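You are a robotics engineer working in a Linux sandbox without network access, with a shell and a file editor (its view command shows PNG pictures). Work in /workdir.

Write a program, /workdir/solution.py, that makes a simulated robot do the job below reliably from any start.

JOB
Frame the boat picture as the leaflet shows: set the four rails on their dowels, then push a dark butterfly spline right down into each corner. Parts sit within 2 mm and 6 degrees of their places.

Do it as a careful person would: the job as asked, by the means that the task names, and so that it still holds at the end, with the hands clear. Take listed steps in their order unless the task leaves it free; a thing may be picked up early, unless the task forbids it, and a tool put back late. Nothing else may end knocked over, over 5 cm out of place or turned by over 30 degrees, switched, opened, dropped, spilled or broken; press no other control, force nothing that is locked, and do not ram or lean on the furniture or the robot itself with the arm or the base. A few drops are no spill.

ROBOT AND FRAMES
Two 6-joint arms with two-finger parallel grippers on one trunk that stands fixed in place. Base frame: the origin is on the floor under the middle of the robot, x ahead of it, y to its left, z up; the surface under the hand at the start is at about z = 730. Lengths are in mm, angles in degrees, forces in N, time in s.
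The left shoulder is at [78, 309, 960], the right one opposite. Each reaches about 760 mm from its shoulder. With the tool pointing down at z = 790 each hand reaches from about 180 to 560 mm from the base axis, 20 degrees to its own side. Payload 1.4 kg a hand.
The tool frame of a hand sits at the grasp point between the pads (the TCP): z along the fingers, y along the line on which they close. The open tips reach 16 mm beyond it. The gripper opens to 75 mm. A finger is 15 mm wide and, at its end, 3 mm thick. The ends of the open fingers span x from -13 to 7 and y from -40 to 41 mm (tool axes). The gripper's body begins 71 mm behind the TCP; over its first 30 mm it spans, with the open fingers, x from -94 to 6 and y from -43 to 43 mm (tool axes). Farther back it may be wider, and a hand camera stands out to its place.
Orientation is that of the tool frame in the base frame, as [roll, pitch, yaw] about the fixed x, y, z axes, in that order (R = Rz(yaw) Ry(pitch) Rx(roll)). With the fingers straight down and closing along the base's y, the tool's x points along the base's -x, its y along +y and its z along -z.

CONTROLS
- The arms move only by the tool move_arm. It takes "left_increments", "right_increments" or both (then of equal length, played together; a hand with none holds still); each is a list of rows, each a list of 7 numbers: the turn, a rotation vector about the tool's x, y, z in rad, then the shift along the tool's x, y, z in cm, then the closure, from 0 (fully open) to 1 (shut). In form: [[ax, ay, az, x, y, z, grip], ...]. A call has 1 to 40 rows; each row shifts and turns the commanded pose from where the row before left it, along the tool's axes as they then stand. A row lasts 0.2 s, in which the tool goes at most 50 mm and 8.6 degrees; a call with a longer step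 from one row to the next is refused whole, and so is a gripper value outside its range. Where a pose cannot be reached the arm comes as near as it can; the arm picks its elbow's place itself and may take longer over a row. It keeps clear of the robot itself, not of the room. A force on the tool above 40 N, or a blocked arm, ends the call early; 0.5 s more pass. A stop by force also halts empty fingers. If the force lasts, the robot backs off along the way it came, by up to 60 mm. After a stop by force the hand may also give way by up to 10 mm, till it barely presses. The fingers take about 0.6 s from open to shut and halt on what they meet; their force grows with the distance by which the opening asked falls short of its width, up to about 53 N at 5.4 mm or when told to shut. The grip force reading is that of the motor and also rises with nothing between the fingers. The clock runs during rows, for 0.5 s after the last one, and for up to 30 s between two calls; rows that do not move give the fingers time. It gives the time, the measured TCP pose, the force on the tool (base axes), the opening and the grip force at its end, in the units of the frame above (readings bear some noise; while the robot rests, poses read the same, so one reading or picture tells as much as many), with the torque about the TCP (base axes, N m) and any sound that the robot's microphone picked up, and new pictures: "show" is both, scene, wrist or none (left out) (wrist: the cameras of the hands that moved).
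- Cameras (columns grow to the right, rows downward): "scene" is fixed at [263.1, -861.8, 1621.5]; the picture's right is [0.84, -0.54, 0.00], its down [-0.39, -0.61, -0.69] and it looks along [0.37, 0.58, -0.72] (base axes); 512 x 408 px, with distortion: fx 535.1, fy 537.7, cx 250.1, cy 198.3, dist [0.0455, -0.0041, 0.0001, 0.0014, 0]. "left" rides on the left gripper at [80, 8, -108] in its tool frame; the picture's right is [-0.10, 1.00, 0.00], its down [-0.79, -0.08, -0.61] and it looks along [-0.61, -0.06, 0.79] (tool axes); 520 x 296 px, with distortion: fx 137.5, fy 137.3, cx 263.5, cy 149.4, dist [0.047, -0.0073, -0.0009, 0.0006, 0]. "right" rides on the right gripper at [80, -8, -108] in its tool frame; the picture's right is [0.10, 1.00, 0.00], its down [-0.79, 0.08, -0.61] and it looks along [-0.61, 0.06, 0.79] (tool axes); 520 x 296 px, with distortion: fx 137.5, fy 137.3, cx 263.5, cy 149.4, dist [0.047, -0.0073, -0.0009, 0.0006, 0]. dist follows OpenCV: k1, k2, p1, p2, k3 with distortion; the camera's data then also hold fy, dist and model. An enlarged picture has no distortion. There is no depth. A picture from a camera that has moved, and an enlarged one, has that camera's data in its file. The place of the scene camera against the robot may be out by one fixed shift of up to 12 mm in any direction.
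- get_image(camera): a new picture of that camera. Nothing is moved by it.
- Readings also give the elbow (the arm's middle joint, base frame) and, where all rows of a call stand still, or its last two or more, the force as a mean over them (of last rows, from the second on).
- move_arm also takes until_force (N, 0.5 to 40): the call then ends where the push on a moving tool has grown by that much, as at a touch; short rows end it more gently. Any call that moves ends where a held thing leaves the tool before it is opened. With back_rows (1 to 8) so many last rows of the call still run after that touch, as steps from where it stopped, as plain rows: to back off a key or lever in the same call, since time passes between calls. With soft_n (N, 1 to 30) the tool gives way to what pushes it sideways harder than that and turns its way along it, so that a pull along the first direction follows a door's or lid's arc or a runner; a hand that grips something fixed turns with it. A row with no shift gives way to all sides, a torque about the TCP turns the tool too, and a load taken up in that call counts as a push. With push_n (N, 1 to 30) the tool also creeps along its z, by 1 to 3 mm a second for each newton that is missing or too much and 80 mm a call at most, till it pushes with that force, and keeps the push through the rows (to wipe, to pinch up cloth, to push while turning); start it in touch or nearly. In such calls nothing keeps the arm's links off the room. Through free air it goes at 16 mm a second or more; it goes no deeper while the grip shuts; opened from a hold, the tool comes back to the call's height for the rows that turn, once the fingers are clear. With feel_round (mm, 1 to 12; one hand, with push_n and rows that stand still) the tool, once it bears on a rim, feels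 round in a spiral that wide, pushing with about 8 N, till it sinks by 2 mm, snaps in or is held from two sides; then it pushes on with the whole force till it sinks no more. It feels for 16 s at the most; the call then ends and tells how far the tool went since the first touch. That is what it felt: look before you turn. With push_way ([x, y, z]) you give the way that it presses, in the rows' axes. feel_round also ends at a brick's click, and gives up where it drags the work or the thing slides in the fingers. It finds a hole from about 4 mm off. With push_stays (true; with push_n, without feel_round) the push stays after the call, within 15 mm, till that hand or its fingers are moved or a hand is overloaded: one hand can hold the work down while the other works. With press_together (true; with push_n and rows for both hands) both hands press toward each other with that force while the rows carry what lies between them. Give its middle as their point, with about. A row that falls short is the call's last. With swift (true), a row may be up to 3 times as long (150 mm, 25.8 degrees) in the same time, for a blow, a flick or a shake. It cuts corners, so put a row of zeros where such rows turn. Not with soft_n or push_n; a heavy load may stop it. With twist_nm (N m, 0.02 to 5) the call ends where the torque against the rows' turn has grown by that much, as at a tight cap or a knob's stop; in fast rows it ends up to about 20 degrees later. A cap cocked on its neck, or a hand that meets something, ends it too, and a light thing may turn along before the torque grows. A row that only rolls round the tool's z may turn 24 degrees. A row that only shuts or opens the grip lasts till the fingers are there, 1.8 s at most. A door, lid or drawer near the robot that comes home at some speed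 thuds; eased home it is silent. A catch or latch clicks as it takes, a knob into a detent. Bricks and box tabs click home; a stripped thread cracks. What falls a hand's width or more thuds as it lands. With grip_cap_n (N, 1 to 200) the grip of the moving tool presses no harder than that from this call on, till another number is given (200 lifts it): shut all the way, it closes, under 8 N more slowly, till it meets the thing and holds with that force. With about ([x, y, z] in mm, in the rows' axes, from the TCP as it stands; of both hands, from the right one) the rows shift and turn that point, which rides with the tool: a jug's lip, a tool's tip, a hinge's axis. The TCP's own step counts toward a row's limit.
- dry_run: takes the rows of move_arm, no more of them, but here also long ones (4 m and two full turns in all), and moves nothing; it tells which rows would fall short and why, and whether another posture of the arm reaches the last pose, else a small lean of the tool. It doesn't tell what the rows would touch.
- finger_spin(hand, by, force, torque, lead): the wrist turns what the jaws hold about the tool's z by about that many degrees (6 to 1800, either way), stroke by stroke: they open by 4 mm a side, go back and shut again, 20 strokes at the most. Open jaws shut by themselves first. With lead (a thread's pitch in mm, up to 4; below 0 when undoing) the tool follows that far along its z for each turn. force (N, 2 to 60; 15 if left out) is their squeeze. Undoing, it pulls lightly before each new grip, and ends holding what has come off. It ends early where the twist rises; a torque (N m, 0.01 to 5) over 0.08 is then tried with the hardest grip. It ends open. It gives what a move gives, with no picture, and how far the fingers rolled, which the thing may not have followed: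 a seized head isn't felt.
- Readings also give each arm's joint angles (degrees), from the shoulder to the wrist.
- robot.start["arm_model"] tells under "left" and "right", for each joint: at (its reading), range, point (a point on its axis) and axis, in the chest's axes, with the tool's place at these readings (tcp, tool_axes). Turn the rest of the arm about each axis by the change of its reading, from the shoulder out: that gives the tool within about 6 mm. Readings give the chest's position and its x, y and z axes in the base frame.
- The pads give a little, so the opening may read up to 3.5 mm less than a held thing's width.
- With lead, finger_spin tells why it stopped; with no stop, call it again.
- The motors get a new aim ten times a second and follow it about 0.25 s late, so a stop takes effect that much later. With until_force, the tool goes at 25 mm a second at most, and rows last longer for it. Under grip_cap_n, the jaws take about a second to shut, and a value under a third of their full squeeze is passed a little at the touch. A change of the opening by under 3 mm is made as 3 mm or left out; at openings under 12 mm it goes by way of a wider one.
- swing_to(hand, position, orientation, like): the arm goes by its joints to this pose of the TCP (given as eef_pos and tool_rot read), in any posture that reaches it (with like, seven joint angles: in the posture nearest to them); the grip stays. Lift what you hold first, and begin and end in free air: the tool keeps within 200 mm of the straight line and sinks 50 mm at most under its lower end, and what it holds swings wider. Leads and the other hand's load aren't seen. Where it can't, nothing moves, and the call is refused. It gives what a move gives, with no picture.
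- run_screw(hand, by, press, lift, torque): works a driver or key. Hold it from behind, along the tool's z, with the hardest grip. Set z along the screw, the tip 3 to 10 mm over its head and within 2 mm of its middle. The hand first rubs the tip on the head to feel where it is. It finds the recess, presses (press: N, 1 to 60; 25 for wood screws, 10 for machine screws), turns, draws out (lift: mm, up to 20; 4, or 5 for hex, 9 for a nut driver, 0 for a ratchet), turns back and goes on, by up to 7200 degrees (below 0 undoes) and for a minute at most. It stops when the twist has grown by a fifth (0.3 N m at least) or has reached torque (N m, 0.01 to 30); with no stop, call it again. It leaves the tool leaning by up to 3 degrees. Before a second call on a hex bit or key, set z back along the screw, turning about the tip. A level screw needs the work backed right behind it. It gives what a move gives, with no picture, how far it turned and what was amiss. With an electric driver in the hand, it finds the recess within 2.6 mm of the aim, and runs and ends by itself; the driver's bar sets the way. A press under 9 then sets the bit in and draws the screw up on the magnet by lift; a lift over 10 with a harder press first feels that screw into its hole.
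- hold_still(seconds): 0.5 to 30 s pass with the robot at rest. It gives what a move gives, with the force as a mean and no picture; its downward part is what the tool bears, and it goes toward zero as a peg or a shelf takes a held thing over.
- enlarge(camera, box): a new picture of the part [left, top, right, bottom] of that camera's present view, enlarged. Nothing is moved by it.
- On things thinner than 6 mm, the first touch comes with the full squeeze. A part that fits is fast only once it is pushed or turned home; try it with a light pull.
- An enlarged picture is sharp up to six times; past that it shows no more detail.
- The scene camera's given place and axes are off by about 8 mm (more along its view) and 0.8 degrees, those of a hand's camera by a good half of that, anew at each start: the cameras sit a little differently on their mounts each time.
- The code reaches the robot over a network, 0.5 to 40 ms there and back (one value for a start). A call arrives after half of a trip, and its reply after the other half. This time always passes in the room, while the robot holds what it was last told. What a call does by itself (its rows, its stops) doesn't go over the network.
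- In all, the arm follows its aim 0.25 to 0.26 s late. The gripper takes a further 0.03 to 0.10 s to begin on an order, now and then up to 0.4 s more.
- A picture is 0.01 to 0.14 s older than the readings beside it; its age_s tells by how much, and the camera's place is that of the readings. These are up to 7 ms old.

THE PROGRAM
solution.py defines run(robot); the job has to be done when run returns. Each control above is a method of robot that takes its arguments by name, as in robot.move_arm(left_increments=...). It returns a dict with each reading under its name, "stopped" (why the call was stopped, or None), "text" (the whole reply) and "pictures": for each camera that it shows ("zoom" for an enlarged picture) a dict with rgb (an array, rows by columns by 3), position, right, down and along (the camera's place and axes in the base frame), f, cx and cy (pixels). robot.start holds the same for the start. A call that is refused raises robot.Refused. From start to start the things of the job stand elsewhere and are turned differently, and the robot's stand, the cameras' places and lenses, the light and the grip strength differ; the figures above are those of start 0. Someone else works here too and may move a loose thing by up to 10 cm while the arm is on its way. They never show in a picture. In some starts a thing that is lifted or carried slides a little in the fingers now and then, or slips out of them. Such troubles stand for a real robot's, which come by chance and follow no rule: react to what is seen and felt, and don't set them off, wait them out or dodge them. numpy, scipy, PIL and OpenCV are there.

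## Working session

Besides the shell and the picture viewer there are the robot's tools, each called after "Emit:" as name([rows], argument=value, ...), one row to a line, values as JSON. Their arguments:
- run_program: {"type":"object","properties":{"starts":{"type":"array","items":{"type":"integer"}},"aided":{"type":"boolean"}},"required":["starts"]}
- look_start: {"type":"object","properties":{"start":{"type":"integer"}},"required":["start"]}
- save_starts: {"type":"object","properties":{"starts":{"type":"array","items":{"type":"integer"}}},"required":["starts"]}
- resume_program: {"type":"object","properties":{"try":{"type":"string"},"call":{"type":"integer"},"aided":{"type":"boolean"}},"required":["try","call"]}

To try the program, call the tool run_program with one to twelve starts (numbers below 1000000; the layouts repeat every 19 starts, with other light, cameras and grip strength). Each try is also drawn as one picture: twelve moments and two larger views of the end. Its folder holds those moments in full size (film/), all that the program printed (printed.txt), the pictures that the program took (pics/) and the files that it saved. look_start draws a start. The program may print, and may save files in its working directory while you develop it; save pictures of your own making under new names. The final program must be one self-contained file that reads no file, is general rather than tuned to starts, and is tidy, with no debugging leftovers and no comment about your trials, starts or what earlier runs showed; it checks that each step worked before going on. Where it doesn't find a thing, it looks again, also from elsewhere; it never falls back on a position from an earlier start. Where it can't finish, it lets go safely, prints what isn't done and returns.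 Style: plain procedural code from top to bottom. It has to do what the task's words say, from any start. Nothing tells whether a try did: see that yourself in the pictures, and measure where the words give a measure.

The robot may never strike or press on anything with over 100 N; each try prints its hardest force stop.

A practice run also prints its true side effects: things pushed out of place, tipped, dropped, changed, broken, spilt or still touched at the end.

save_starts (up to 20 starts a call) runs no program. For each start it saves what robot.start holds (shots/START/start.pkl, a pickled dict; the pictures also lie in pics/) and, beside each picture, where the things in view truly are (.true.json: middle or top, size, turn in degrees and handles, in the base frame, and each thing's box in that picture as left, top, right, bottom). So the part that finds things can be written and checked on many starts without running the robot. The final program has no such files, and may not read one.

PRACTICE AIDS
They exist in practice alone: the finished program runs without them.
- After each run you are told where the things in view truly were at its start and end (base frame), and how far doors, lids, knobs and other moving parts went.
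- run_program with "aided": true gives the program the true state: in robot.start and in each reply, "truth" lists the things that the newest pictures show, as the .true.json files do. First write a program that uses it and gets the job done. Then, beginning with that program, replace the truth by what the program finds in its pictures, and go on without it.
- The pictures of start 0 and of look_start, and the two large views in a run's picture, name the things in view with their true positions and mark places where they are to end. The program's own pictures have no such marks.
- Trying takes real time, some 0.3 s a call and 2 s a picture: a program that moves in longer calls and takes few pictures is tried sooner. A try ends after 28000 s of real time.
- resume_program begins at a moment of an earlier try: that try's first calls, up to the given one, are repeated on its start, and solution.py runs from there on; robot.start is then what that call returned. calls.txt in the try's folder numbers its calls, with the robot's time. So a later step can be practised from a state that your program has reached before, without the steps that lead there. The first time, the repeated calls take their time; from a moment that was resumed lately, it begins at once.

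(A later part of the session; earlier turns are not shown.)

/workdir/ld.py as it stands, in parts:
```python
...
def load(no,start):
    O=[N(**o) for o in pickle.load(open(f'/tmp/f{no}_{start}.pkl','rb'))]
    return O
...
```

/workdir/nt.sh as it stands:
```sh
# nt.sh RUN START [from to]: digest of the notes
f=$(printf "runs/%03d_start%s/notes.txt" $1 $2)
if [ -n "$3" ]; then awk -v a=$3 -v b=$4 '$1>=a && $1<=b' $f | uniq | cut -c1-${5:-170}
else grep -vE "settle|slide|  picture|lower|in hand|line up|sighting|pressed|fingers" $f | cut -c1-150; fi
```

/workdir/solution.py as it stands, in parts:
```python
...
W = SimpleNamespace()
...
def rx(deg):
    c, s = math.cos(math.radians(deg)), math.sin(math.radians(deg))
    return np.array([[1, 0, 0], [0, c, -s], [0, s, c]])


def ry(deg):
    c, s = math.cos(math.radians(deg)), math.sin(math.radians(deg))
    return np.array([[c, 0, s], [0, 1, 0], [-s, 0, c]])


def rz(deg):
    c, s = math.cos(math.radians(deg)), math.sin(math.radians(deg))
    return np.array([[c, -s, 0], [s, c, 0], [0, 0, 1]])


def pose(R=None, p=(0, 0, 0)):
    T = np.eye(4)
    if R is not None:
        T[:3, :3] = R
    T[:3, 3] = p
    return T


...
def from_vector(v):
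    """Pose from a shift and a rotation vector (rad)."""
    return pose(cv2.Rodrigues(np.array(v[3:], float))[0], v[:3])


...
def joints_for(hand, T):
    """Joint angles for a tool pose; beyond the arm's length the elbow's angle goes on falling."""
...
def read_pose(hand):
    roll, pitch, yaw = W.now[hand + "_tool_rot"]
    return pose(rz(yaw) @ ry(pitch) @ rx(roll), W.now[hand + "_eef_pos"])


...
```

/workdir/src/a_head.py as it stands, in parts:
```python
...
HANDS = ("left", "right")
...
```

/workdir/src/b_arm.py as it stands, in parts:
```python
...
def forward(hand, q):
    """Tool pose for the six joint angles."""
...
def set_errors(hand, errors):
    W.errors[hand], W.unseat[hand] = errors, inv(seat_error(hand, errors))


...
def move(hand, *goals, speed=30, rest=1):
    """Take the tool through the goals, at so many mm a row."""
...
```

View /workdir/runs/015_start45/film.png

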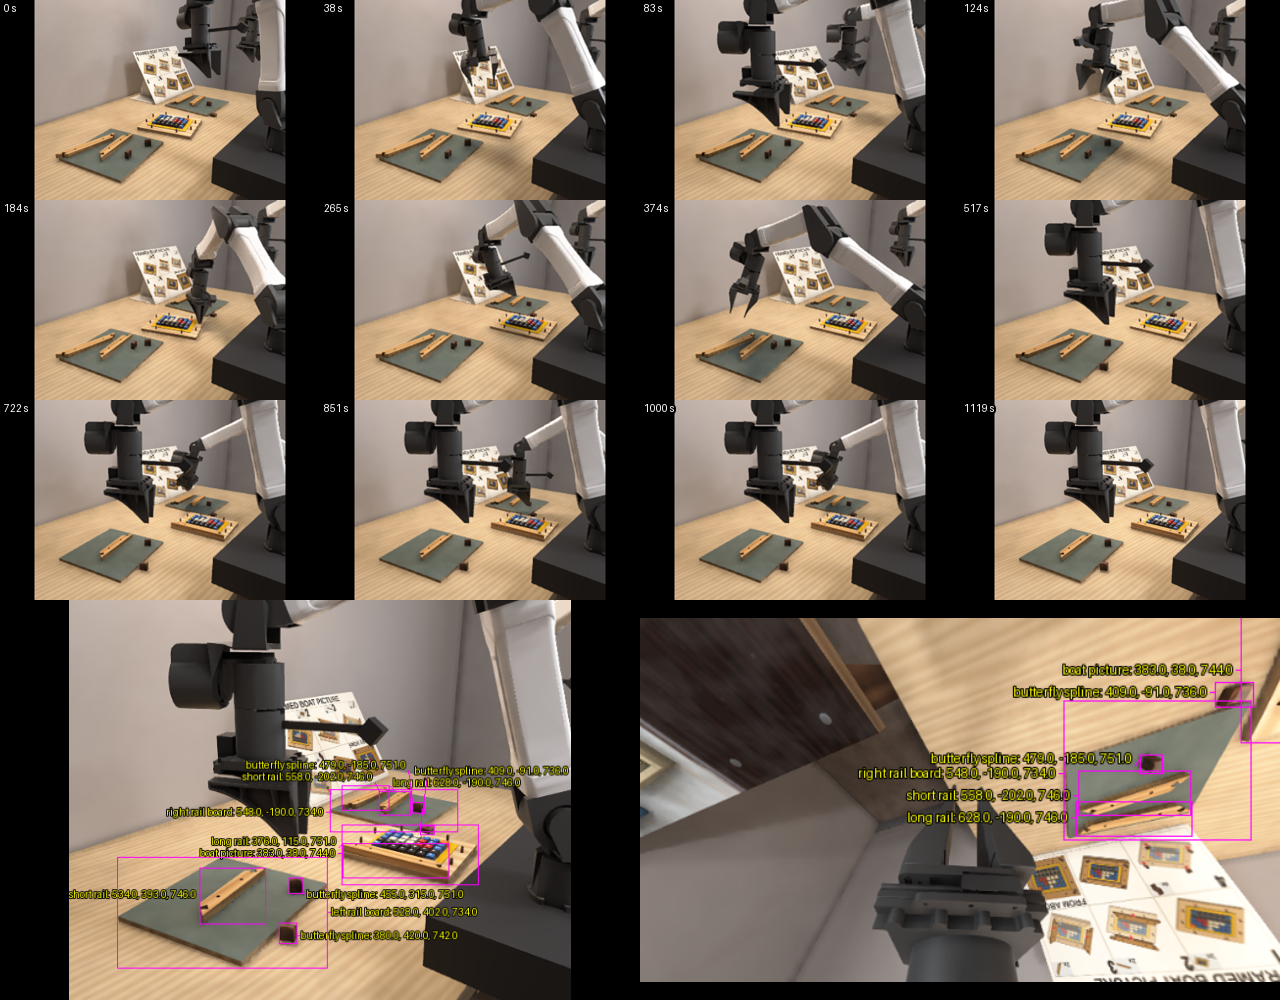

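```bash
cd /workdir; cat > st.py <<'E'
import sys,pickle,numpy as np
no,st=map(int,sys.argv[1:3]);L=pickle.load(open(f'runs/{no:03d}_start{st}/log.pkl','rb'))
first=True
for i,(n,k,a) in enumerate(L):
    if a.get('stopped'):
        h='left' if 'left hand' in a['stopped'] else 'right'
        if first: print(a['stopped']);first=False
        print(i,n,h,len(k.get(h+'_increments',[])),a['stopped'][:18],a['stopped'].split(' at ')[-1][:5],a[h+'_eef_pos'],a[h+'_joint angles'],a[h+'_contact_force'])
E
python st.py 15 45; python st.py 15 39; python st.py 15 35
```

```text
stopped in row 20 (left hand): the force on the tool passed its limit at 40 N (the readings are from after the stop); the commanded pose is now the measured one
193 move_arm left 24 stopped in row 20  40 N  [585.3, 463.6, 815.0] [-11.9, 70.0, 0.0, 33.9, 61.0, 117.2, 37.6] [1.4, 0.2, -2.8]
200 move_arm left 9 stopped in row 9 ( 40 N  [619.6, 435.5, 799.1] [-9.5, 71.8, 0.0, 33.7, 65.9, 90.0, -111.4] [0.3, 0.9, -1.4]
201 hold_still left 0 stopped (left hand 40 N  [617.3, 434.9, 794.8] [-9.5, 72.2, 0.0, 33.8, 66.2, 90.0, -111.4] [8.7, 1.0, -1.7]
202 swing_to left 0 stopped (left hand 40 N  [613.6, 433.9, 787.3] [-9.5, 72.7, 0.0, 34.2, 66.3, 90.0, -111.4] [9.5, 1.9, -0.4]
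203 move_arm left 8 stopped in row 3 ( 40 N  [620.2, 433.8, 814.0] [-8.9, 70.5, 0.0, 33.4, 66.8, 91.3, -109.2] [-2.5, -0.5, 1.4]
206 move_arm left 8 stopped in row 3 ( 40 N  [620.6, 434.1, 817.6] [-8.9, 70.2, 0.0, 33.3, 66.9, 91.6, -108.8] [-6.1, -0.8, -0.3]
280 move_arm left 5 stopped in row 5 ( 40 N  [616.5, 447.8, 787.8] [-8.4, 74.0, 0.0, 33.5, 64.8, 98.1, -110.9] [-3.7, -0.7, -4.2]
284 move_arm left 7 stopped in row 6 ( 40 N  [613.1, 446.8, 806.5] [-8.4, 71.6, 0.0, 34.1, 66.8, 98.1, -110.9] [-3.4, -1.2, -3.6]
291 move_arm left 8 stopped in row 6 ( 40 N  [619.5, 426.1, 827.5] [-5.2, 70.1, 0.0, 33.4, 66.4, 101.1, -100.7] [8.9, 0.7, -0.6]
293 swing_to left 0 stopped (left hand 40 N  [616.0, 426.3, 822.3] [-5.1, 70.3, 0.0, 34.0, 66.2, 101.7, -99.4] [8.8, 0.9, -2.9]
356 move_arm left 5 stopped in row 5 ( 40 N  [619.4, 446.8, 789.2] [-8.3, 73.8, 0.0, 33.8, 64.0, 98.3, -110.9] [7.8, 0.9, -1.9]
357 hold_still left 0 stopped (left hand 40 N  [620.8, 446.3, 789.8] [-8.2, 73.7, 0.0, 33.8, 63.7, 98.2, -110.9] [10.0, 0.6, -1.8]
360 move_arm left 7 stopped in row 4 ( 40 N  [611.6, 444.5, 791.0] [-8.2, 73.0, 0.0, 34.6, 65.8, 98.2, -110.9] [0.9, 0.0, -2.3]
363 move_arm left 8 stopped in row 3 ( 40 N  [614.8, 443.1, 808.6] [-7.7, 71.8, 0.0, 33.5, 66.9, 98.9, -109.2] [-10.3, -1.4, -4.6]
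364 hold_still left 0 stopped (left hand 40 N  [614.8, 442.6, 808.1] [-7.7, 71.5, 0.0, 34.0, 66.5, 98.9, -109.6] [8.8, 0.4, -2.1]
366 move_arm left 8 stopped in row 4 ( 40 N  [614.0, 435.4, 823.1] [-6.4, 70.2, 0.0, 33.7, 67.6, 100.8, -104.9] [1.7, 0.3, 0.8]
380 move_arm left 27 stopped in row 18  40 N  [578.2, 458.8, 926.5] [-16.0, 57.2, 0.0, 32.4, 68.9, 84.7, -35.5] [8.7, 2.8, 1.0]
stopped in row 5 (left hand): the force on the tool passed its limit at 40 N (the readings are from after the stop); the commanded pose is now the measured one
427 move_arm left 5 stopped in row 5 ( 40 N  [629.5, 447.1, 784.7] [-19.2, 76.6, 0.0, 28.2, 55.9, 60.9, -58.9] [8.4, 3.3, -1.9]
431 move_arm left 7 stopped in row 6 ( 40 N  [614.1, 442.1, 788.9] [-19.2, 75.8, 0.0, 28.1, 60.6, 60.9, -58.9] [-1.0, 0.1, -1.8]
434 move_arm left 22 stopped in row 3 ( 40 N  [599.2, 438.9, 786.7] [-19.5, 76.2, 0.0, 27.4, 64.4, 61.0, -56.8] [-1.0, 0.8, -5.3]
444 move_arm left 5 stopped in row 5 ( 42 N  [622.9, 446.2, 778.0] [-19.5, 77.3, 0.0, 28.0, 57.2, 60.3, -59.3] [-11.9, -4.6, -5.3]
448 move_arm left 7 stopped in row 6 ( 40 N  [616.0, 444.1, 797.5] [-19.5, 74.4, 0.0, 29.3, 59.9, 60.3, -59.3] [4.6, 1.4, 0.1]
451 move_arm left 22 stopped in row 3 ( 40 N  [609.1, 442.8, 791.2] [-19.6, 76.0, 0.0, 27.1, 62.3, 60.3, -58.2] [-5.1, -2.6, -3.8]
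454 move_arm left 22 stopped in row 4 ( 40 N  [597.9, 443.0, 804.6] [-20.3, 74.3, 0.0, 27.6, 64.7, 60.4, -50.5] [6.5, 2.7, -2.2]
456 swing_to left 0 stopped (left hand 40 N  [597.5, 442.8, 802.7] [-20.3, 74.0, 0.0, 28.4, 64.1, 60.4, -50.9] [7.6, 3.5, -0.3]
482 move_arm left 7 stopped in row 7 ( 40 N  [639.1, 437.8, 808.5] [-23.2, 77.7, 0.0, 26.8, 64.7, 67.4, 112.6] [-1.2, -0.1, -2.5]
507 move_arm left 40 stopped in row 26  42 N  [448.4, 382.7, 762.9] [-23.0, 72.9, 0.0, 49.9, 80.3, 72.1, 36.1] [-7.7, -4.6, 4.7]
543 move_arm left 24 stopped in row 23  40 N  [636.9, 449.2, 799.1] [-11.7, 75.0, 0.0, 27.9, 54.5, 87.9, -52.6] [-0.1, 0.2, -1.0]
546 move_arm left 23 stopped in row 3 ( 40 N  [608.9, 445.2, 780.2] [-12.1, 75.7, 0.0, 29.3, 59.2, 87.6, -50.8] [9.0, 2.5, -1.7]
549 move_arm left 22 stopped in row 3 ( 40 N  [583.0, 442.2, 760.6] [-12.0, 77.6, 0.0, 29.3, 63.7, 88.8, -50.3] [-32.5, -6.6, -7.8]
552 move_arm left 12 stopped in row 3 ( 40 N  [568.0, 438.4, 763.5] [-11.8, 77.8, 0.0, 28.2, 68.2, 89.3, -49.0] [9.0, 0.9, -2.8]
554 swing_to left 0 stopped (left hand 40 N  [568.0, 439.3, 758.0] [-11.9, 78.0, 0.0, 29.1, 67.1, 89.3, -49.5] [7.6, 1.8, -1.6]
555 move_arm left 13 stopped in row 3 ( 40 N  [552.6, 436.0, 754.9] [-11.7, 78.6, 0.0, 28.9, 70.6, 90.0, -49.7] [1.3, -0.1, -3.0]
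558 move_arm left 24 stopped in row 4 ( 47 N  [559.7, 437.9, 768.4] [-11.4, 77.0, 0.0, 29.0, 70.1, 90.8, -49.9] [-7.7, -1.9, 0.5]
561 move_arm left 23 stopped in row 3 ( 40 N  [554.1, 437.2, 770.1] [-11.9, 77.2, 0.0, 28.2, 71.8, 90.0, -47.9] [6.0, 1.6, -1.9]
564 move_arm left 15 stopped in row 3 ( 40 N  [551.2, 434.2, 770.7] [-11.7, 76.4, 0.0, 29.7, 71.8, 89.8, -48.1] [6.8, 2.2, -0.8]
604 move_arm left 5 stopped in row 5 ( 74 N  [630.0, 459.0, 737.5] [-3.6, 93.6, 0.0, 14.0, 54.6, 121.9, -68.5] [-7.7, -9.8, 8.9]
607 move_arm left 7 stopped in row 7 ( stopp [627.8, 459.2, 780.9] [-3.9, 94.9, 0.0, 1.0, 66.4, 120.9, -68.7] [0.1, 0.0, 0.3]
652 move_arm left 29 stopped in row 29  stopp [591.8, 300.6, 903.9] [13.4, 80.8, 0.0, 1.1, 89.2, 125.3, -51.5] [0.2, 0.0, 1.0]
655 move_arm left 8 stopped in row 8 ( stopp [474.5, 303.2, 934.4] [15.7, 36.0, 0.0, 77.0, 67.1, 120.6, -54.3] [-4.5, 2.2, 0.0]
733 move_arm left 28 stopped in row 11  40 N  [569.8, 404.5, 802.7] [-8.3, 73.1, 0.0, 28.9, 68.7, 101.8, 5.5] [5.8, 0.2, -1.8]
736 move_arm left 17 stopped in row 5 ( 40 N  [563.6, 412.7, 808.4] [-11.5, 72.3, 0.0, 28.6, 70.8, 97.1, 14.4] [10.0, 1.3, -0.2]
756 move_arm left 28 stopped in row 12  40 N  [588.0, 407.2, 825.3] [-10.0, 70.8, 0.0, 27.9, 66.9, 98.7, 15.0] [8.4, 0.5, 0.0]
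809 move_arm left 28 stopped in row 11  40 N  [587.9, 405.6, 822.5] [-8.6, 71.3, 0.0, 27.8, 66.7, 100.9, 8.2] [6.9, -0.3, -0.5]
821 move_arm left 4 stopped in row 4 ( 40 N  [635.1, 473.7, 767.9] [-26.9, 82.6, 0.0, 26.7, 58.7, 66.2, 110.5] [6.6, 3.8, -2.6]
825 move_arm left 7 stopped in row 6 ( 40 N  [626.2, 469.9, 775.9] [-26.9, 80.7, 0.0, 28.3, 61.4, 66.1, 110.5] [6.7, 3.8, -1.7]
828 move_arm left 10 stopped in row 4 ( 40 N  [622.6, 468.1, 798.8] [-27.0, 78.1, 0.0, 28.2, 64.7, 66.1, 109.7] [8.4, 5.0, -1.7]
858 move_arm left 8 stopped in row 8 ( 40 N  [621.5, 462.6, 811.9] [-20.7, 73.7, 0.0, 27.8, 59.1, 61.6, -57.7] [5.2, 1.9, -0.6]
946 move_arm left 8 stopped in row 7 ( stopp [405.1, 320.5, 809.1] [-6.4, 23.5, 0.0, 116.5, 30.2, 96.2, 54.6] [-0.1, -0.6, -0.3]
stopped in row 4 (right hand): the force on the tool passed its limit at 40 N (the readings are from after the stop); the commanded pose is now the measured one
382 move_arm right 4 stopped in row 4 ( 40 N  [603.4, -264.9, 759.8] [-5.5, 82.5, 0.0, 24.1, 72.0, 74.4, 87.8] [7.1, -1.0, -0.1]
384 swing_to right 0 stopped (right han 40 N  [601.2, -263.4, 757.2] [-5.6, 82.9, 0.0, 24.2, 72.2, 73.5, 87.8] [4.8, -4.4, 3.6]
```

```bash
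cd /workdir; cat > st2.py <<'E'
import sys,pickle,numpy as np,glob
for d in sorted(glob.glob('runs/01[245]_*')):
    L=pickle.load(open(d+'/log.pkl','rb'))
    for h in ('left','right'):
        A=np.array([[a[h+'_joint angles'][3],np.linalg.norm(a[h+'_contact_force'][:2])] for n,k,a in L if n=='move_arm' and h+'_increments' in k and not a['stopped']])
        print(d[5:],h[0],'min',A[:,0].min(),' '.join(f"{lo}:{(m:=(A[:,0]>=lo)&(A[:,0]<hi)).sum()}/{A[m,1].max() if m.any() else 0:.0f}" for lo,hi in ((0,22),(22,25),(25,28),(28,31),(31,34),(34,38),(38,45),(45,60),(60,150))))
E
python st2.py; python - <<'E'
import pickle
L=pickle.load(open('/workdir/runs/015_start45/log.pkl','rb'))
for i in (200,201,202): print(L[i][2]['text'][:900]);print()
print(L[0][2]['arm_model']['left'])
E
```

```text
012_start0 l min 31.9 0:0/0 22:0/0 25:0/0 28:0/0 31:1/9 34:7/11 38:17/10 45:31/12 60:310/10
012_start0 r min 29.4 0:0/0 22:0/0 25:0/0 28:3/3 31:1/10 34:9/11 38:10/12 45:77/11 60:228/10
012_start3 l min 14.6 0:9/3 22:0/0 25:2/9 28:2/9 31:11/12 34:5/10 38:20/12 45:65/12 60:145/10
012_start3 r min 29.3 0:0/0 22:0/0 25:0/0 28:5/11 31:5/10 34:4/11 38:0/0 45:13/11 60:60/9
012_start6 l min 32.7 0:0/0 22:0/0 25:0/0 28:0/0 31:1/7 34:1/10 38:4/11 45:35/11 60:192/10
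012_start6 r min 27.8 0:0/0 22:0/0 25:1/7 28:1/3 31:4/10 34:11/12 38:1/11 45:20/10 60:125/8
012_start8 l min 27.7 0:0/0 22:0/0 25:1/5 28:0/0 31:2/11 34:7/11 38:28/12 45:30/11 60:160/11
012_start8 r min 33.6 0:0/0 22:0/0 25:0/0 28:0/0 31:1/8 34:7/12 38:32/12 45:13/10 60:157/9
014_start11 l min 24.0 0:0/0 22:1/8 25:1/1 28:1/1 31:10/13 34:12/11 38:12/14 45:30/12 60:248/11
014_start11 r min 25.1 0:0/0 22:0/0 25:1/4 28:0/0 31:2/6 34:12/11 38:17/11 45:37/11 60:158/9
014_start2 l min 28.1 0:0/0 22:0/0 25:0/0 28:2/9 31:8/12 34:5/10 38:17/11 45:34/11 60:157/11
014_start2 r min 33.7 0:0/0 22:0/0 25:0/0 28:0/0 31:1/4 34:7/12 38:65/12 45:37/12 60:103/10
014_start3 l min 41.1 0:0/0 22:0/0 25:0/0 28:0/0 31:0/0 34:0/0 38:2/10 45:3/9 60:10/7
014_start3 r min 28.3 0:0/0 22:0/0 25:0/0 28:1/7 31:1/11 34:1/11 38:0/0 45:1/9 60:7/4
014_start7 l min 33.8 0:0/0 22:0/0 25:0/0 28:0/0 31:1/11 34:0/0 38:1/13 45:8/11 60:55/10
014_start7 r min 32.7 0:0/0 22:0/0 25:0/0 28:0/0 31:1/0 34:1/3 38:4/11 45:6/10 60:18/8
015_start35 l min 20.3 0:1/6 22:0/0 25:1/2 28:3/9 31:5/6 34:10/11 38:3/10 45:54/12 60:173/10
015_start35 r min 23.7 0:0/0 22:3/7 25:3/9 28:2/10 31:4/10 34:14/12 38:43/11 45:46/11 60:188/10
015_start39 l min 0.8 0:15/8 22:0/0 25:3/9 28:19/10 31:29/12 34:43/12 38:33/12 45:61/12 60:153/10
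015_start39 r min 31.1 0:0/0 22:0/0 25:0/0 28:0/0 31:5/11 34:2/12 38:13/12 45:49/11 60:144/10
015_start40 l min 31.3 0:0/0 22:0/0 25:0/0 28:0/0 31:5/5 34:10/12 38:65/13 45:39/11 60:165/11
015_start40 r min 30.8 0:0/0 22:0/0 25:0/0 28:1/4 31:0/0 34:14/13 38:28/13 45:23/12 60:191/11
015_start41 l min 36.7 0:0/0 22:0/0 25:0/0 28:0/0 31:0/0 34:2/10 38:25/11 45:54/11 60:227/11
015_start41 r min 22.1 0:0/0 22:1/7 25:0/0 28:5/10 31:10/12 34:3/10 38:1/4 45:31/11 60:170/9
015_start45 l min 33.7 0:0/0 22:0/0 25:0/0 28:0/0 31:1/9 34:15/11 38:33/12 45:25/11 60:98/11
015_start45 r min 27.5 0:0/0 22:0/0 25:3/10 28:4/9 31:3/3 34:7/11 38:7/10 45:112/11 60:68/10
015_start49 l min 26.7 0:0/0 22:0/0 25:1/1 28:4/10 31:13/11 34:13/11 38:24/11 45:20/11 60:279/10
015_start49 r min 29.4 0:0/0 22:0/0 25:0/0 28:2/10 31:7/11 34:14/12 38:5/11 45:25/11 60:278/10
t: 347.6
left_eef_pos: [619.6, 435.5, 799.1]
left_tool_rot: [172.1, -3.1, 78.3]
left_contact_force: [0.3, 0.9, -1.4]
left_mean force: [-14.05, -2.37, 0.38]
left_wrist_torque: [-0.04, 0.03, -0.03]
left_gripper_width: 44.5
left_finger_force: 0.1
left_joint angles: [-9.5, 71.8, 0.0, 33.7, 65.9, 90.0, -111.4]
left_elbow: [326.8, 345.0, 1041.9]
right_eef_pos: [303.9, -468.4, 931.5]
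right_tool_rot: [179.9, -1.4, 158.6]
right_contact_force: [-2.3, 1.1, -0.3]
right_mean force: [0.24, 0.23, -0.28]
right_wrist_torque: [0.01, -0.01, -0.02]
right_gripper_width: 20.4
right_finger_force: 0.0
right_joint angles: [-32.8, 16.8, 0.0, 96.6, 67.9, 90.2, -11.4]
right_elbow: [141.0, -352.1, 1213.0]
left joints allow a turn about the tool's z of: [0.0, -10.0]
chest position: [-0.1, 0.2, 960.0]
chest axes: [[1.0, 0.0, 0.0], [0.0, 1.0, 0.0], [0.0, 0.0, 1.0]]
stops so far: 2, the hardest at 40 N
stopped in row 9 

t: 348.3
left_eef_pos: [617.3, 434.9, 794.8]
left_tool_rot: [172.8, -2.8, 78.3]
left_contact_force: [8.7, 1.0, -1.7]
left_mean force: [-25.76, -4.29, -2.4]
left_wrist_torque: [0.03, 0.02, 0.02]
left_gripper_width: 44.5
left_finger_force: 0.0
left_joint angles: [-9.5, 72.2, 0.0, 33.8, 66.2, 90.0, -111.4]
left_elbow: [328.1, 345.0, 1040.8]
right_eef_pos: [303.9, -468.4, 931.5]
right_tool_rot: [179.9, -1.4, 158.6]
right_contact_force: [-1.6, 0.4, -0.2]
right_mean force: [-1.82, 0.33, -0.53]
right_wrist_torque: [0.02, -0.02, -0.02]
right_gripper_width: 20.4
right_finger_force: 0.1
right_joint angles: [-32.8, 16.8, 0.0, 96.6, 67.9, 90.2, -11.4]
right_elbow: [141.0, -352.1, 1213.0]
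chest position: [-0.1, 0.2, 960.0]
chest axes: [[1.0, 0.0, 0.0], [0.0, 1.0, 0.0], [0.0, 0.0, 1.0]]
stops so far: 3, the hardest at 40 N
stopped (left hand): the force on the tool passed its limit at 40 N (the readin

t: 349.5
left_eef_pos: [613.6, 433.9, 787.3]
left_tool_rot: [173.7, -2.5, 78.2]
left_contact_force: [9.5, 1.9, -0.4]
left_wrist_torque: [-0.05, 0.05, -0.01]
left_gripper_width: 44.5
left_finger_force: 0.1
left_joint angles: [-9.5, 72.7, 0.0, 34.2, 66.3, 90.0, -111.4]
left_elbow: [328.0, 344.9, 1038.0]
right_eef_pos: [304.0, -468.4, 931.5]
right_tool_rot: [179.9, -1.3, 158.6]
right_contact_force: [-0.9, 1.9, -0.5]
right_wrist_torque: [0.02, -0.02, -0.03]
right_gripper_width: 20.4
right_finger_force: 0.1
right_joint angles: [-32.8, 16.8, 0.0, 96.6, 67.9, 90.2, -11.4]
right_elbow: [141.0, -352.1, 1213.0]
chest position: [-0.1, 0.2, 960.0]
chest axes: [[1.0, 0.0, 0.0], [0.0, 1.0, 0.0], [0.0, 0.0, 1.0]]
stops so far: 4, the hardest at 40 N
stopped (left hand): the force on the tool passed its limit at 40 N (the readings are from after the stop); the commanded pose is now the measured one

{'at': [25.45, 6.53, 0.0, 94.16, 79.21, 89.5, 24.89], 'range': [[-148.0, 173.0], [-88.0, 118.0], [0.0, 0.0], [2.0, 175.0], [-88.0, 88.0], [2.0, 178.0], [-118.0, 118.0]], 'point': [[60.0, 300.0, -40.9], [78.0, 291.4, 0.0], [78.0, 291.4, 0.0], [105.1, 278.5, 262.3], [332.6, 170.3, 275.8], [368.4, 153.3, 201.9], [332.7, 169.9, 166.5]], 'axis': [[0.0, 0.0, -1.0], [0.4297, 0.903, 0.0], [0.0, 0.0, 0.0], [0.4297, 0.903, 0.0], [0.4297, 0.903, 0.0], [0.903, -0.4297, 0.002], [0.002, 0.0087, 1.0]], 'slides': [False, False, False, False, False, False, False], 'tcp': [288.4, 169.2, 35.6], 'tool_axes': [[-1.0, 0.0098, 0.0019], [0.0098, 0.9999, -0.0087], [-0.002, -0.0087, -1.0]]}
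```

```bash
cd /workdir; cat > st3.py <<'E'
import sys,pickle,numpy as np,glob,math
for d,h in (('015_start45','left'),('015_start39','left'),('015_start45','right'),('015_start49','left'),('015_start35','right')):
    L=pickle.load(open('runs/'+d+'/log.pkl','rb'))
    out=[]
    for i,(n,k,a) in enumerate(L):
        if n=='move_arm' and h+'_increments' in k and h+'_mean force' in a and a[h+'_joint angles'][3]<37:
            q=a[h+'_joint angles'];s=math.radians(q[0]*(-1 if h=='left' else 1));u=np.array([math.cos(s),math.sin(s),0])
            out.append((q[3],i,round(u@a[h+'_mean force']),round(u@a[h+'_contact_force']),'S' if a['stopped'] else ''))
    print(d,h,' '.join(f'{e}:{m}/{c}{s}' for e,i,m,c,s in sorted(out)))
E
python st3.py; sh nt.sh 15 39 596 610 200;  sh nt.sh 15 35 376 390 200
```

```text
015_start45 left 33.7:-14/0S 34.1:8/11 34.4:0/-4 34.6:1/3 34.6:2/3 36.2:-4/-2 36.4:4/4 36.6:-3/-9 36.6:7/9 36.6:8/9 36.8:6/-5
015_start39 left 1.0:0/1 1.1:0/0S 1.3:3/3 1.3:7/6 26.9:8/9 27.8:-2/-1 28.1:4/6 29.5:-7/7 29.5:-2/1 29.5:-8/-7 29.8:-4/-3 29.9:-8/-9 30.1:-5/8 30.4:4/6 30.6:-4/-9 31.1:-9/-9 31.1:-7/-5 31.6:10/11 31.6:-8/-10 31.8:-6/-12 31.9:-1/0 31.9:-9/-10 32.5:9/9 32.9:3/10 33.0:9/9 33.5:2/-7 33.5:0/-5 33.5:-7/-8 34.4:8/10 34.6:9/0 34.7:-8/-8 34.7:3/-3 34.9:-11/-10 34.9:11/10 35.8:-3/5 36.8:3/6 36.8:-9/-9
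015_start45 right 27.5:-10/-10 29.7:-2/0 31.2:-3/0 32.0:-2/-1 35.6:-10/-11
015_start49 left 26.7:-4/1 29.3:-9/-10 32.4:-2/-1 32.8:-8/-11 34.5:1/9 34.9:5/4
015_start35 right 24.4:6/7 27.3:7/9 29.5:-8/-8 30.8:-4/-10 32.2:-5/-9 32.2:-7/-7 33.3:-3/0 33.4:10/10 36.4:9/10 36.6:-8/-6
599   refit long [0.94, 379, [623.2, 432.6, 744.6], [3.3, 1.8, 0.0, 0.9, -0.5, 0.2]]
599 rake [623.2, 432.6, 744.6] 21.52 43.56 [-0.9, -0.5, -0.0] 0
603   refit long [0.84, 233, [631.3, 433.9, 748.0], [-4.6, -6.9, 3.4, 1.7, 0.6, 0.0]]
603       settle [-10.0, -3.3, 22.1] 0.83 [-8.2, -1.3, 22.7] [-7.1, -1.1, -0.6]
604 STOPPED stopped in row 5 (left hand): the force on the tool passed its limit at 74 N (the readings are from after the stop); the commanded pose is now the measured one
604 HALTED []
607 STOPPED stopped in row 7 (left hand): the arm was blocked; the commanded pose is now the measured one
607 HALTED []
610 HALTED ['left hand out of reach, approached as far as the arm can: row 4 (row 4: joint 3 at its end (1 is at the shoulder); short by 30.0 mm and 3.0 degrees)']
378   refit long [1.0, 225, [603.1, -296.8, 743.9], [0.5, 4.4, -0.1, 0.2, -0.3, -0.1]]
378       settle [-4.3, 1.2, 27.0] 0.5 [-4.4, 1.0, 25.1] [-8.4, 1.1, 0.7]
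379       settle [-1.8, 0.7, 2.4] 0.23 [-0.4, 0.8, 0.5] [-4.5, 0.4, 0.9]
380       settle [2.1, -0.3, 1.8] 0.63 [0.6, 0.4, -0.8] [-8.0, 0.5, 2.2]
381       settle [-0.5, 0.2, -1.4] 0.34 [-0.5, 0.5, -1.7] [-6.9, -0.4, 1.6]
381       settle [-0.5, 0.2, 15.6] 0.34 [-0.5, 0.5, 15.3] [-6.9, -0.4, 1.6]
382 STOPPED stopped in row 4 (right hand): the force on the tool passed its limit at 40 N (the readings are from after the stop); the commanded pose is now the measured one
382 HALTED []
384 STOPPED stopped (right hand): the force on the tool passed its limit at 40 N (the readings are from after the stop); the commanded pose is now the measured one
389   refit long [0.33, 110, [603.1, -296.7, 743.0], [-0.1, 0.0, -0.9, 6.1, 0.6, 1.3]]
```

```bash
cd /workdir; cat > st4.py <<'E'
import sys,pickle,numpy as np,glob,math
from solution import *
import solution as S
def go(d,h,lim,calls=None):
    L=pickle.load(open('runs/'+d+'/log.pkl','rb'))
    W.chest=np.array(L[0][2]['chest position']);W.now=L[0][2];aim=read_pose(h)
    for i,(n,k,a) in enumerate(L):
        if 't' in a: W.now=a
        if n=='swing_to' and k['hand']==h:
            r,p,y=k['orientation'];aim=pose(rz(y)@ry(p)@rx(r),k['position'])
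        if n=='move_arm' and h+'_increments' in k:
            E=[]
            for r in k[h+'_increments']:
                aim=aim@from_vector(np.r_[np.array(r[3:6])*10,r[:3]]);E.append(joints_for(h,aim)[2])
            if min(E)<lim and (calls is None or i in calls): print(i,np.round(E[-9:]).astype(int),len(E),'min',round(min(E),1),'->',a[h+'_joint angles'][3],a['stopped'] and a['stopped'][:18],round(a['t']))
        if a.get('stopped'): aim=read_pose(h)
go('015_start45','left',36.5,range(170,310));print();go('015_start39','left',29,range(0,610));print();go('015_start35','right',28);print();go('015_start41','right',28)
E
python st4.py
```

```text
193 [35 34 33 33 32 32 35 35 35] 24 min 32.0 -> 33.9 stopped in row 20  337
196 [41 42 42 43 43 44 44 44 44] 21 min 32.9 -> 43.8 None 343
200 [44 41 38 34 31 26 30 30 30] 9 min 26.1 -> 33.7 stopped in row 9 ( 348
203 [27 32 37 40 44 44 44 44] 8 min 27.3 -> 33.4 stopped in row 3 ( 350
206 [30 34 37 40 43 43 43 43] 8 min 30.2 -> 33.3 stopped in row 3 ( 353
209 [34 34 35 35 36 36 36 36 36] 22 min 32.8 -> 36.6 None 360
212 [53 55 56 58 59 60 60 60 60] 21 min 36.2 -> 60.7 None 367
253 [34 34 34 34 34 35 35 35 35] 20 min 33.6 -> 34.1 None 422
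256 [41 41 42 43 44 44 44 44 44] 20 min 35.1 -> 44.2 None 428
277 [43 41 39 37 34 36 36 36] 8 min 34.0 -> 36.2 None 448
280 [35 33 31 28 28] 5 min 28.4 -> 33.5 stopped in row 5 ( 450
283 [36 36 36] 3 min 36.3 -> 36.4 None 453
284 [35 34 33 31 29 27 27] 7 min 26.7 -> 34.1 stopped in row 6 ( 454
287 [32 33 33 34 35 35 35 35] 8 min 31.6 -> 34.6 None 458
290 [35 35 35] 3 min 34.8 -> 34.6 None 460
291 [35 34 32 31 29 32 32 32] 8 min 29.0 -> 33.4 stopped in row 6 ( 461
294 [34 35 36 36 36 36 36] 7 min 34.1 -> 36.6 None 465
297 [36 36 36] 3 min 36.2 -> 36.6 None 466
298 [36 36 36 36 36 36 38 38 38] 9 min 35.7 -> 37.4 None 469
305 [40 39 38 36 34 32 32] 7 min 32.2 -> 33.7 None 475
306 [ 89  91  94  96  99 101 101 101 101] 20 min 32.2 -> 100.8 None 480

30 [29 32 35 39 43 47 47 47 47] 13 min 28.5 -> 46.5 None 35
194 [42 40 38 35 31 27 29 29 29] 30 min 27.1 -> 29.5 None 317
197 [71 73 75 77 78 80 80 80 80] 30 min 27.1 -> 80.4 None 324
208 [42 40 37 34 31 27 28 28 28] 30 min 26.6 -> 30.1 None 349
211 [71 73 75 76 78 80 80 80 80] 30 min 26.6 -> 80.1 None 357
215 [43 41 38 35 32 27 29 29 29] 30 min 27.0 -> 29.5 None 365
218 [84 87 91 94 97 99 99 99 99] 17 min 27.0 -> 99.1 None 370
330 [43 41 39 36 33 29 30 30 30] 30 min 28.7 -> 31.8 None 498
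334 [84 87 91 94 97 99 99 99 99] 17 min 28.7 -> 98.9 None 504
386 [55 51 46 41 36 28 30 30 30] 10 min 28.4 -> 31.1 None 584
389 [42 52 60 67 74 80 80 80 80] 10 min 28.4 -> 80.1 None 588
427 [30 28 26 22 22] 5 min 22.4 -> 28.2 stopped in row 5 ( 652
430 [29 29 29] 3 min 28.5 -> 27.8 None 654
431 [28 27 26 25 23 20 20] 7 min 20.0 -> 28.1 stopped in row 6 ( 656
434 [43 44 45 46 47 48 48 48 48] 22 min 20.0 -> 27.4 stopped in row 3 ( 660
437 [43 44 45 46 47 48 48 48 48] 22 min 25.3 -> 48.3 None 666
441 [34 33 32 31 30 28 31 31 31] 22 min 28.4 -> 31.6 None 673
444 [29 27 25 22 22] 5 min 21.8 -> 28.0 stopped in row 5 ( 676
447 [27 27 27] 3 min 27.1 -> 28.1 None 679
448 [27 26 26 25 23 22 22] 7 min 21.5 -> 29.3 stopped in row 6 ( 681
451 [42 43 44 45 46 47 47 47 47] 22 min 20.1 -> 27.1 stopped in row 3 ( 684
454 [42 43 44 45 46 47 47 47 47] 22 min 20.5 -> 27.6 stopped in row 4 ( 687
457 [27 36 43 48 53 53 53 53] 8 min 27.1 -> 52.9 None 691
466 [52 48 45 40 35 28 31 31 31] 9 min 27.6 -> 30.6 None 703
469 [28 35 41 45 49 52 52 52 52] 9 min 27.6 -> 51.3 None 707
482 [33 32 31 30 28 26 26] 7 min 25.8 -> 26.8 stopped in row 7 ( 724
485 [28 34 38 42 44 47 47 47 47] 9 min 28.0 -> 46.6 None 728
503 [107 113 119 125 130 136 137 137 137] 40 min 21.8 -> 136.8 None 759
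507 [25 27 29 30 31 32 34 34 34] 40 min 21.8 -> 49.9 stopped in row 26  766
510 [28 26 28 29 31 32 34 34 34] 17 min 26.5 -> 34.4 None 772
543 [31 30 29 28 27 26 28 28 28] 24 min 25.6 -> 27.9 stopped in row 23  818
546 [45 47 48 49 51 52 52 52 52] 23 min 22.4 -> 29.3 stopped in row 3 ( 822
549 [45 46 48 49 51 52 52 52 52] 22 min 20.0 -> 29.3 stopped in row 3 ( 826
552 [32 34 36 37 38 40 40 40 40] 12 min 20.0 -> 28.2 stopped in row 3 ( 828
555 [32 34 36 37 38 40 40 40 40] 13 min 22.4 -> 28.9 stopped in row 3 ( 832
558 [50 51 53 54 55 57 57 57 57] 24 min 20.0 -> 29.0 stopped in row 4 ( 835
561 [50 51 53 54 55 57 57 57 57] 23 min 20.0 -> 28.2 stopped in row 3 ( 838
564 [69 73 76 78 81 83 83 83 83] 15 min 20.0 -> 29.7 stopped in row 3 ( 841
567 [69 73 76 78 81 83 83 83 83] 15 min 20.0 -> 82.3 None 846
604 [31 29 25 20 20] 5 min 20.4 -> 14.0 stopped in row 5 ( 913
607 [21 22 22 23 23 22 22] 7 min 21.0 -> 1.0 stopped in row 7 ( 917

252 [31 29 28 27 26 24 28 28 28] 19 min 24.4 -> 27.3 None 390
255 [72 76 80 84 88 91 91 91 91] 16 min 24.4 -> 91.6 None 395
376 [42 38 33 25 28 28 28] 7 min 24.8 -> 29.5 None 526
379 [28 27 26 26 24 24] 6 min 24.4 -> 27.4 None 528
380 [23 23] 2 min 22.8 -> 25.3 None 529
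381 [21 21] 2 min 21.3 -> 24.8 None 530
382 [22 22 22 22] 4 min 21.7 -> 24.1 stopped in row 4 ( 531
385 [23 23 23] 3 min 23.4 -> 24.4 None 534
386 [24 24 24 23 23 21 21] 7 min 21.5 -> 23.7 None 536
387 [20 29 34 37 37 37 37] 7 min 20.2 -> 36.4 None 538

43 [20 20 21 21 27 33 33 33 33] 14 min 20.1 -> 33.1 None 62
294 [27 25 24 24 25 26 28 28 28] 11 min 24.0 -> 28.2 None 424
308 [32 32 30 29 27 25 22 22] 8 min 21.7 -> 22.1 None 438
311 [131 132 132 132 133 133 135 135 135] 34 min 21.1 -> 134.5 None 446
```

```bash
cd /workdir; cat src/a_head.py src/b_arm.py > solution.py; cat >> solution.py <<'E'
def note(*a): pass
def run(robot):
    W.robot, W.now = robot, robot.start
    W.chest = np.array(robot.start["chest position"], float)
    W.errors, W.unseat, W.aim, W.closure = {}, {}, {}, {}
    for hand in HANDS:
        set_errors(hand, np.zeros(11)); W.aim[hand], W.closure[hand] = read_pose(hand), 0.0
    hand='left'
    for swing,sh in ((10,45),(35,68),(-10,25)):
        move(hand, forward(hand,np.array([swing,sh,55,180-sh-55-25 if sh>30 else 70,0,0.])))
        out=[]
        for e in (44,40,37,35,34,33,32,31,30,28,26,24):
            ok=move(hand, forward(hand,np.array([swing,sh,e,180-sh-55-25 if sh>30 else 70,0,0.])),speed=5,rest=3)
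            u=rz(swing)[:,0]
            out.append(f"{e}>{W.now[hand+'_joint angles'][3]}:{u@W.now[hand+'_contact_force']:.0f}{'' if ok else 'STOP'}")
            if not ok: break
        print(swing,sh,*out)
        move(hand, forward(hand,np.array([swing,sh-10,65,70,0,0.])))
E
```

```text
(no output)
```

Emit:
run_program(starts=[45])

```text
start 45: the program ran to its end; ended at 77 s after 40 calls; force stops 2, the hardest at 40 N; side effects: none; picture: runs/016_start45/film.png
truly, at the start (base frame, mm): boat picture middle [501.0, 116.0, 744.0], turned -165.0 degrees; long rail middle [604.0, 444.0, 746.0], turned 82.0 degrees; short rail middle [534.0, 393.0, 746.0], turned -77.0 degrees; butterfly spline middle [455.0, 410.0, 751.0], turned -70.0 degrees; butterfly spline middle [455.0, 315.0, 751.0], turned -141.0 degrees; long rail middle [628.0, -190.0, 746.0], turned 90.0 degrees; short rail middle [558.0, -202.0, 746.0], turned -82.0 degrees; butterfly spline middle [409.0, -91.0, 736.0], turned -93.0 degrees; butterfly spline middle [479.0, -185.0, 751.0], turned 179.0 degrees; right rail board middle [548.0, -190.0, 734.0], turned -90.0 degrees; left rail board middle [528.0, 402.0, 734.0], turned -80.0 degrees
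truly, at the end (base frame, mm): boat picture middle [501.0, 116.0, 744.0], turned -165.0 degrees; long rail middle [604.0, 444.0, 746.0], turned 82.0 degrees; short rail middle [534.0, 393.0, 746.0], turned -77.0 degrees; butterfly spline middle [455.0, 410.0, 751.0], turned -70.0 degrees; butterfly spline middle [455.0, 315.0, 751.0], turned -141.0 degrees; long rail middle [628.0, -190.0, 746.0], turned 90.0 degrees; short rail middle [558.0, -202.0, 746.0], turned -82.0 degrees; butterfly spline middle [409.0, -91.0, 736.0], turned -93.0 degrees; butterfly spline middle [479.0, -185.0, 751.0], turned 179.0 degrees; left rail board middle [528.0, 402.0, 734.0], turned -80.0 degrees; right rail board middle [548.0, -190.0, 734.0], turned -90.0 degrees
10 45 44>44.1:7 40>38.8:-9 37>36.5:-10 35>33.9:-7 34>34.0:11 33>31.6:7 32>31.8:-10 31>30.0:-8 30>29.8:-9 28>30.5:-7STOP
35 68 44>44.6:-11 40>40.4:-6 37>37.0:-12 35>34.1:-11 34>33.5:-12 33>32.8:-32 32>32.7:-34 31>33.0:8STOP
-10 25 44>44.1:-5 40>40.8:-1 37>37.2:-7 35>35.4:6 34>35.7:-4 33>34.0:7 32>32.2:1 31>31.4:7 30>31.2:2 28>27.6:-4 26>27.7:5 24>25.3:3
```

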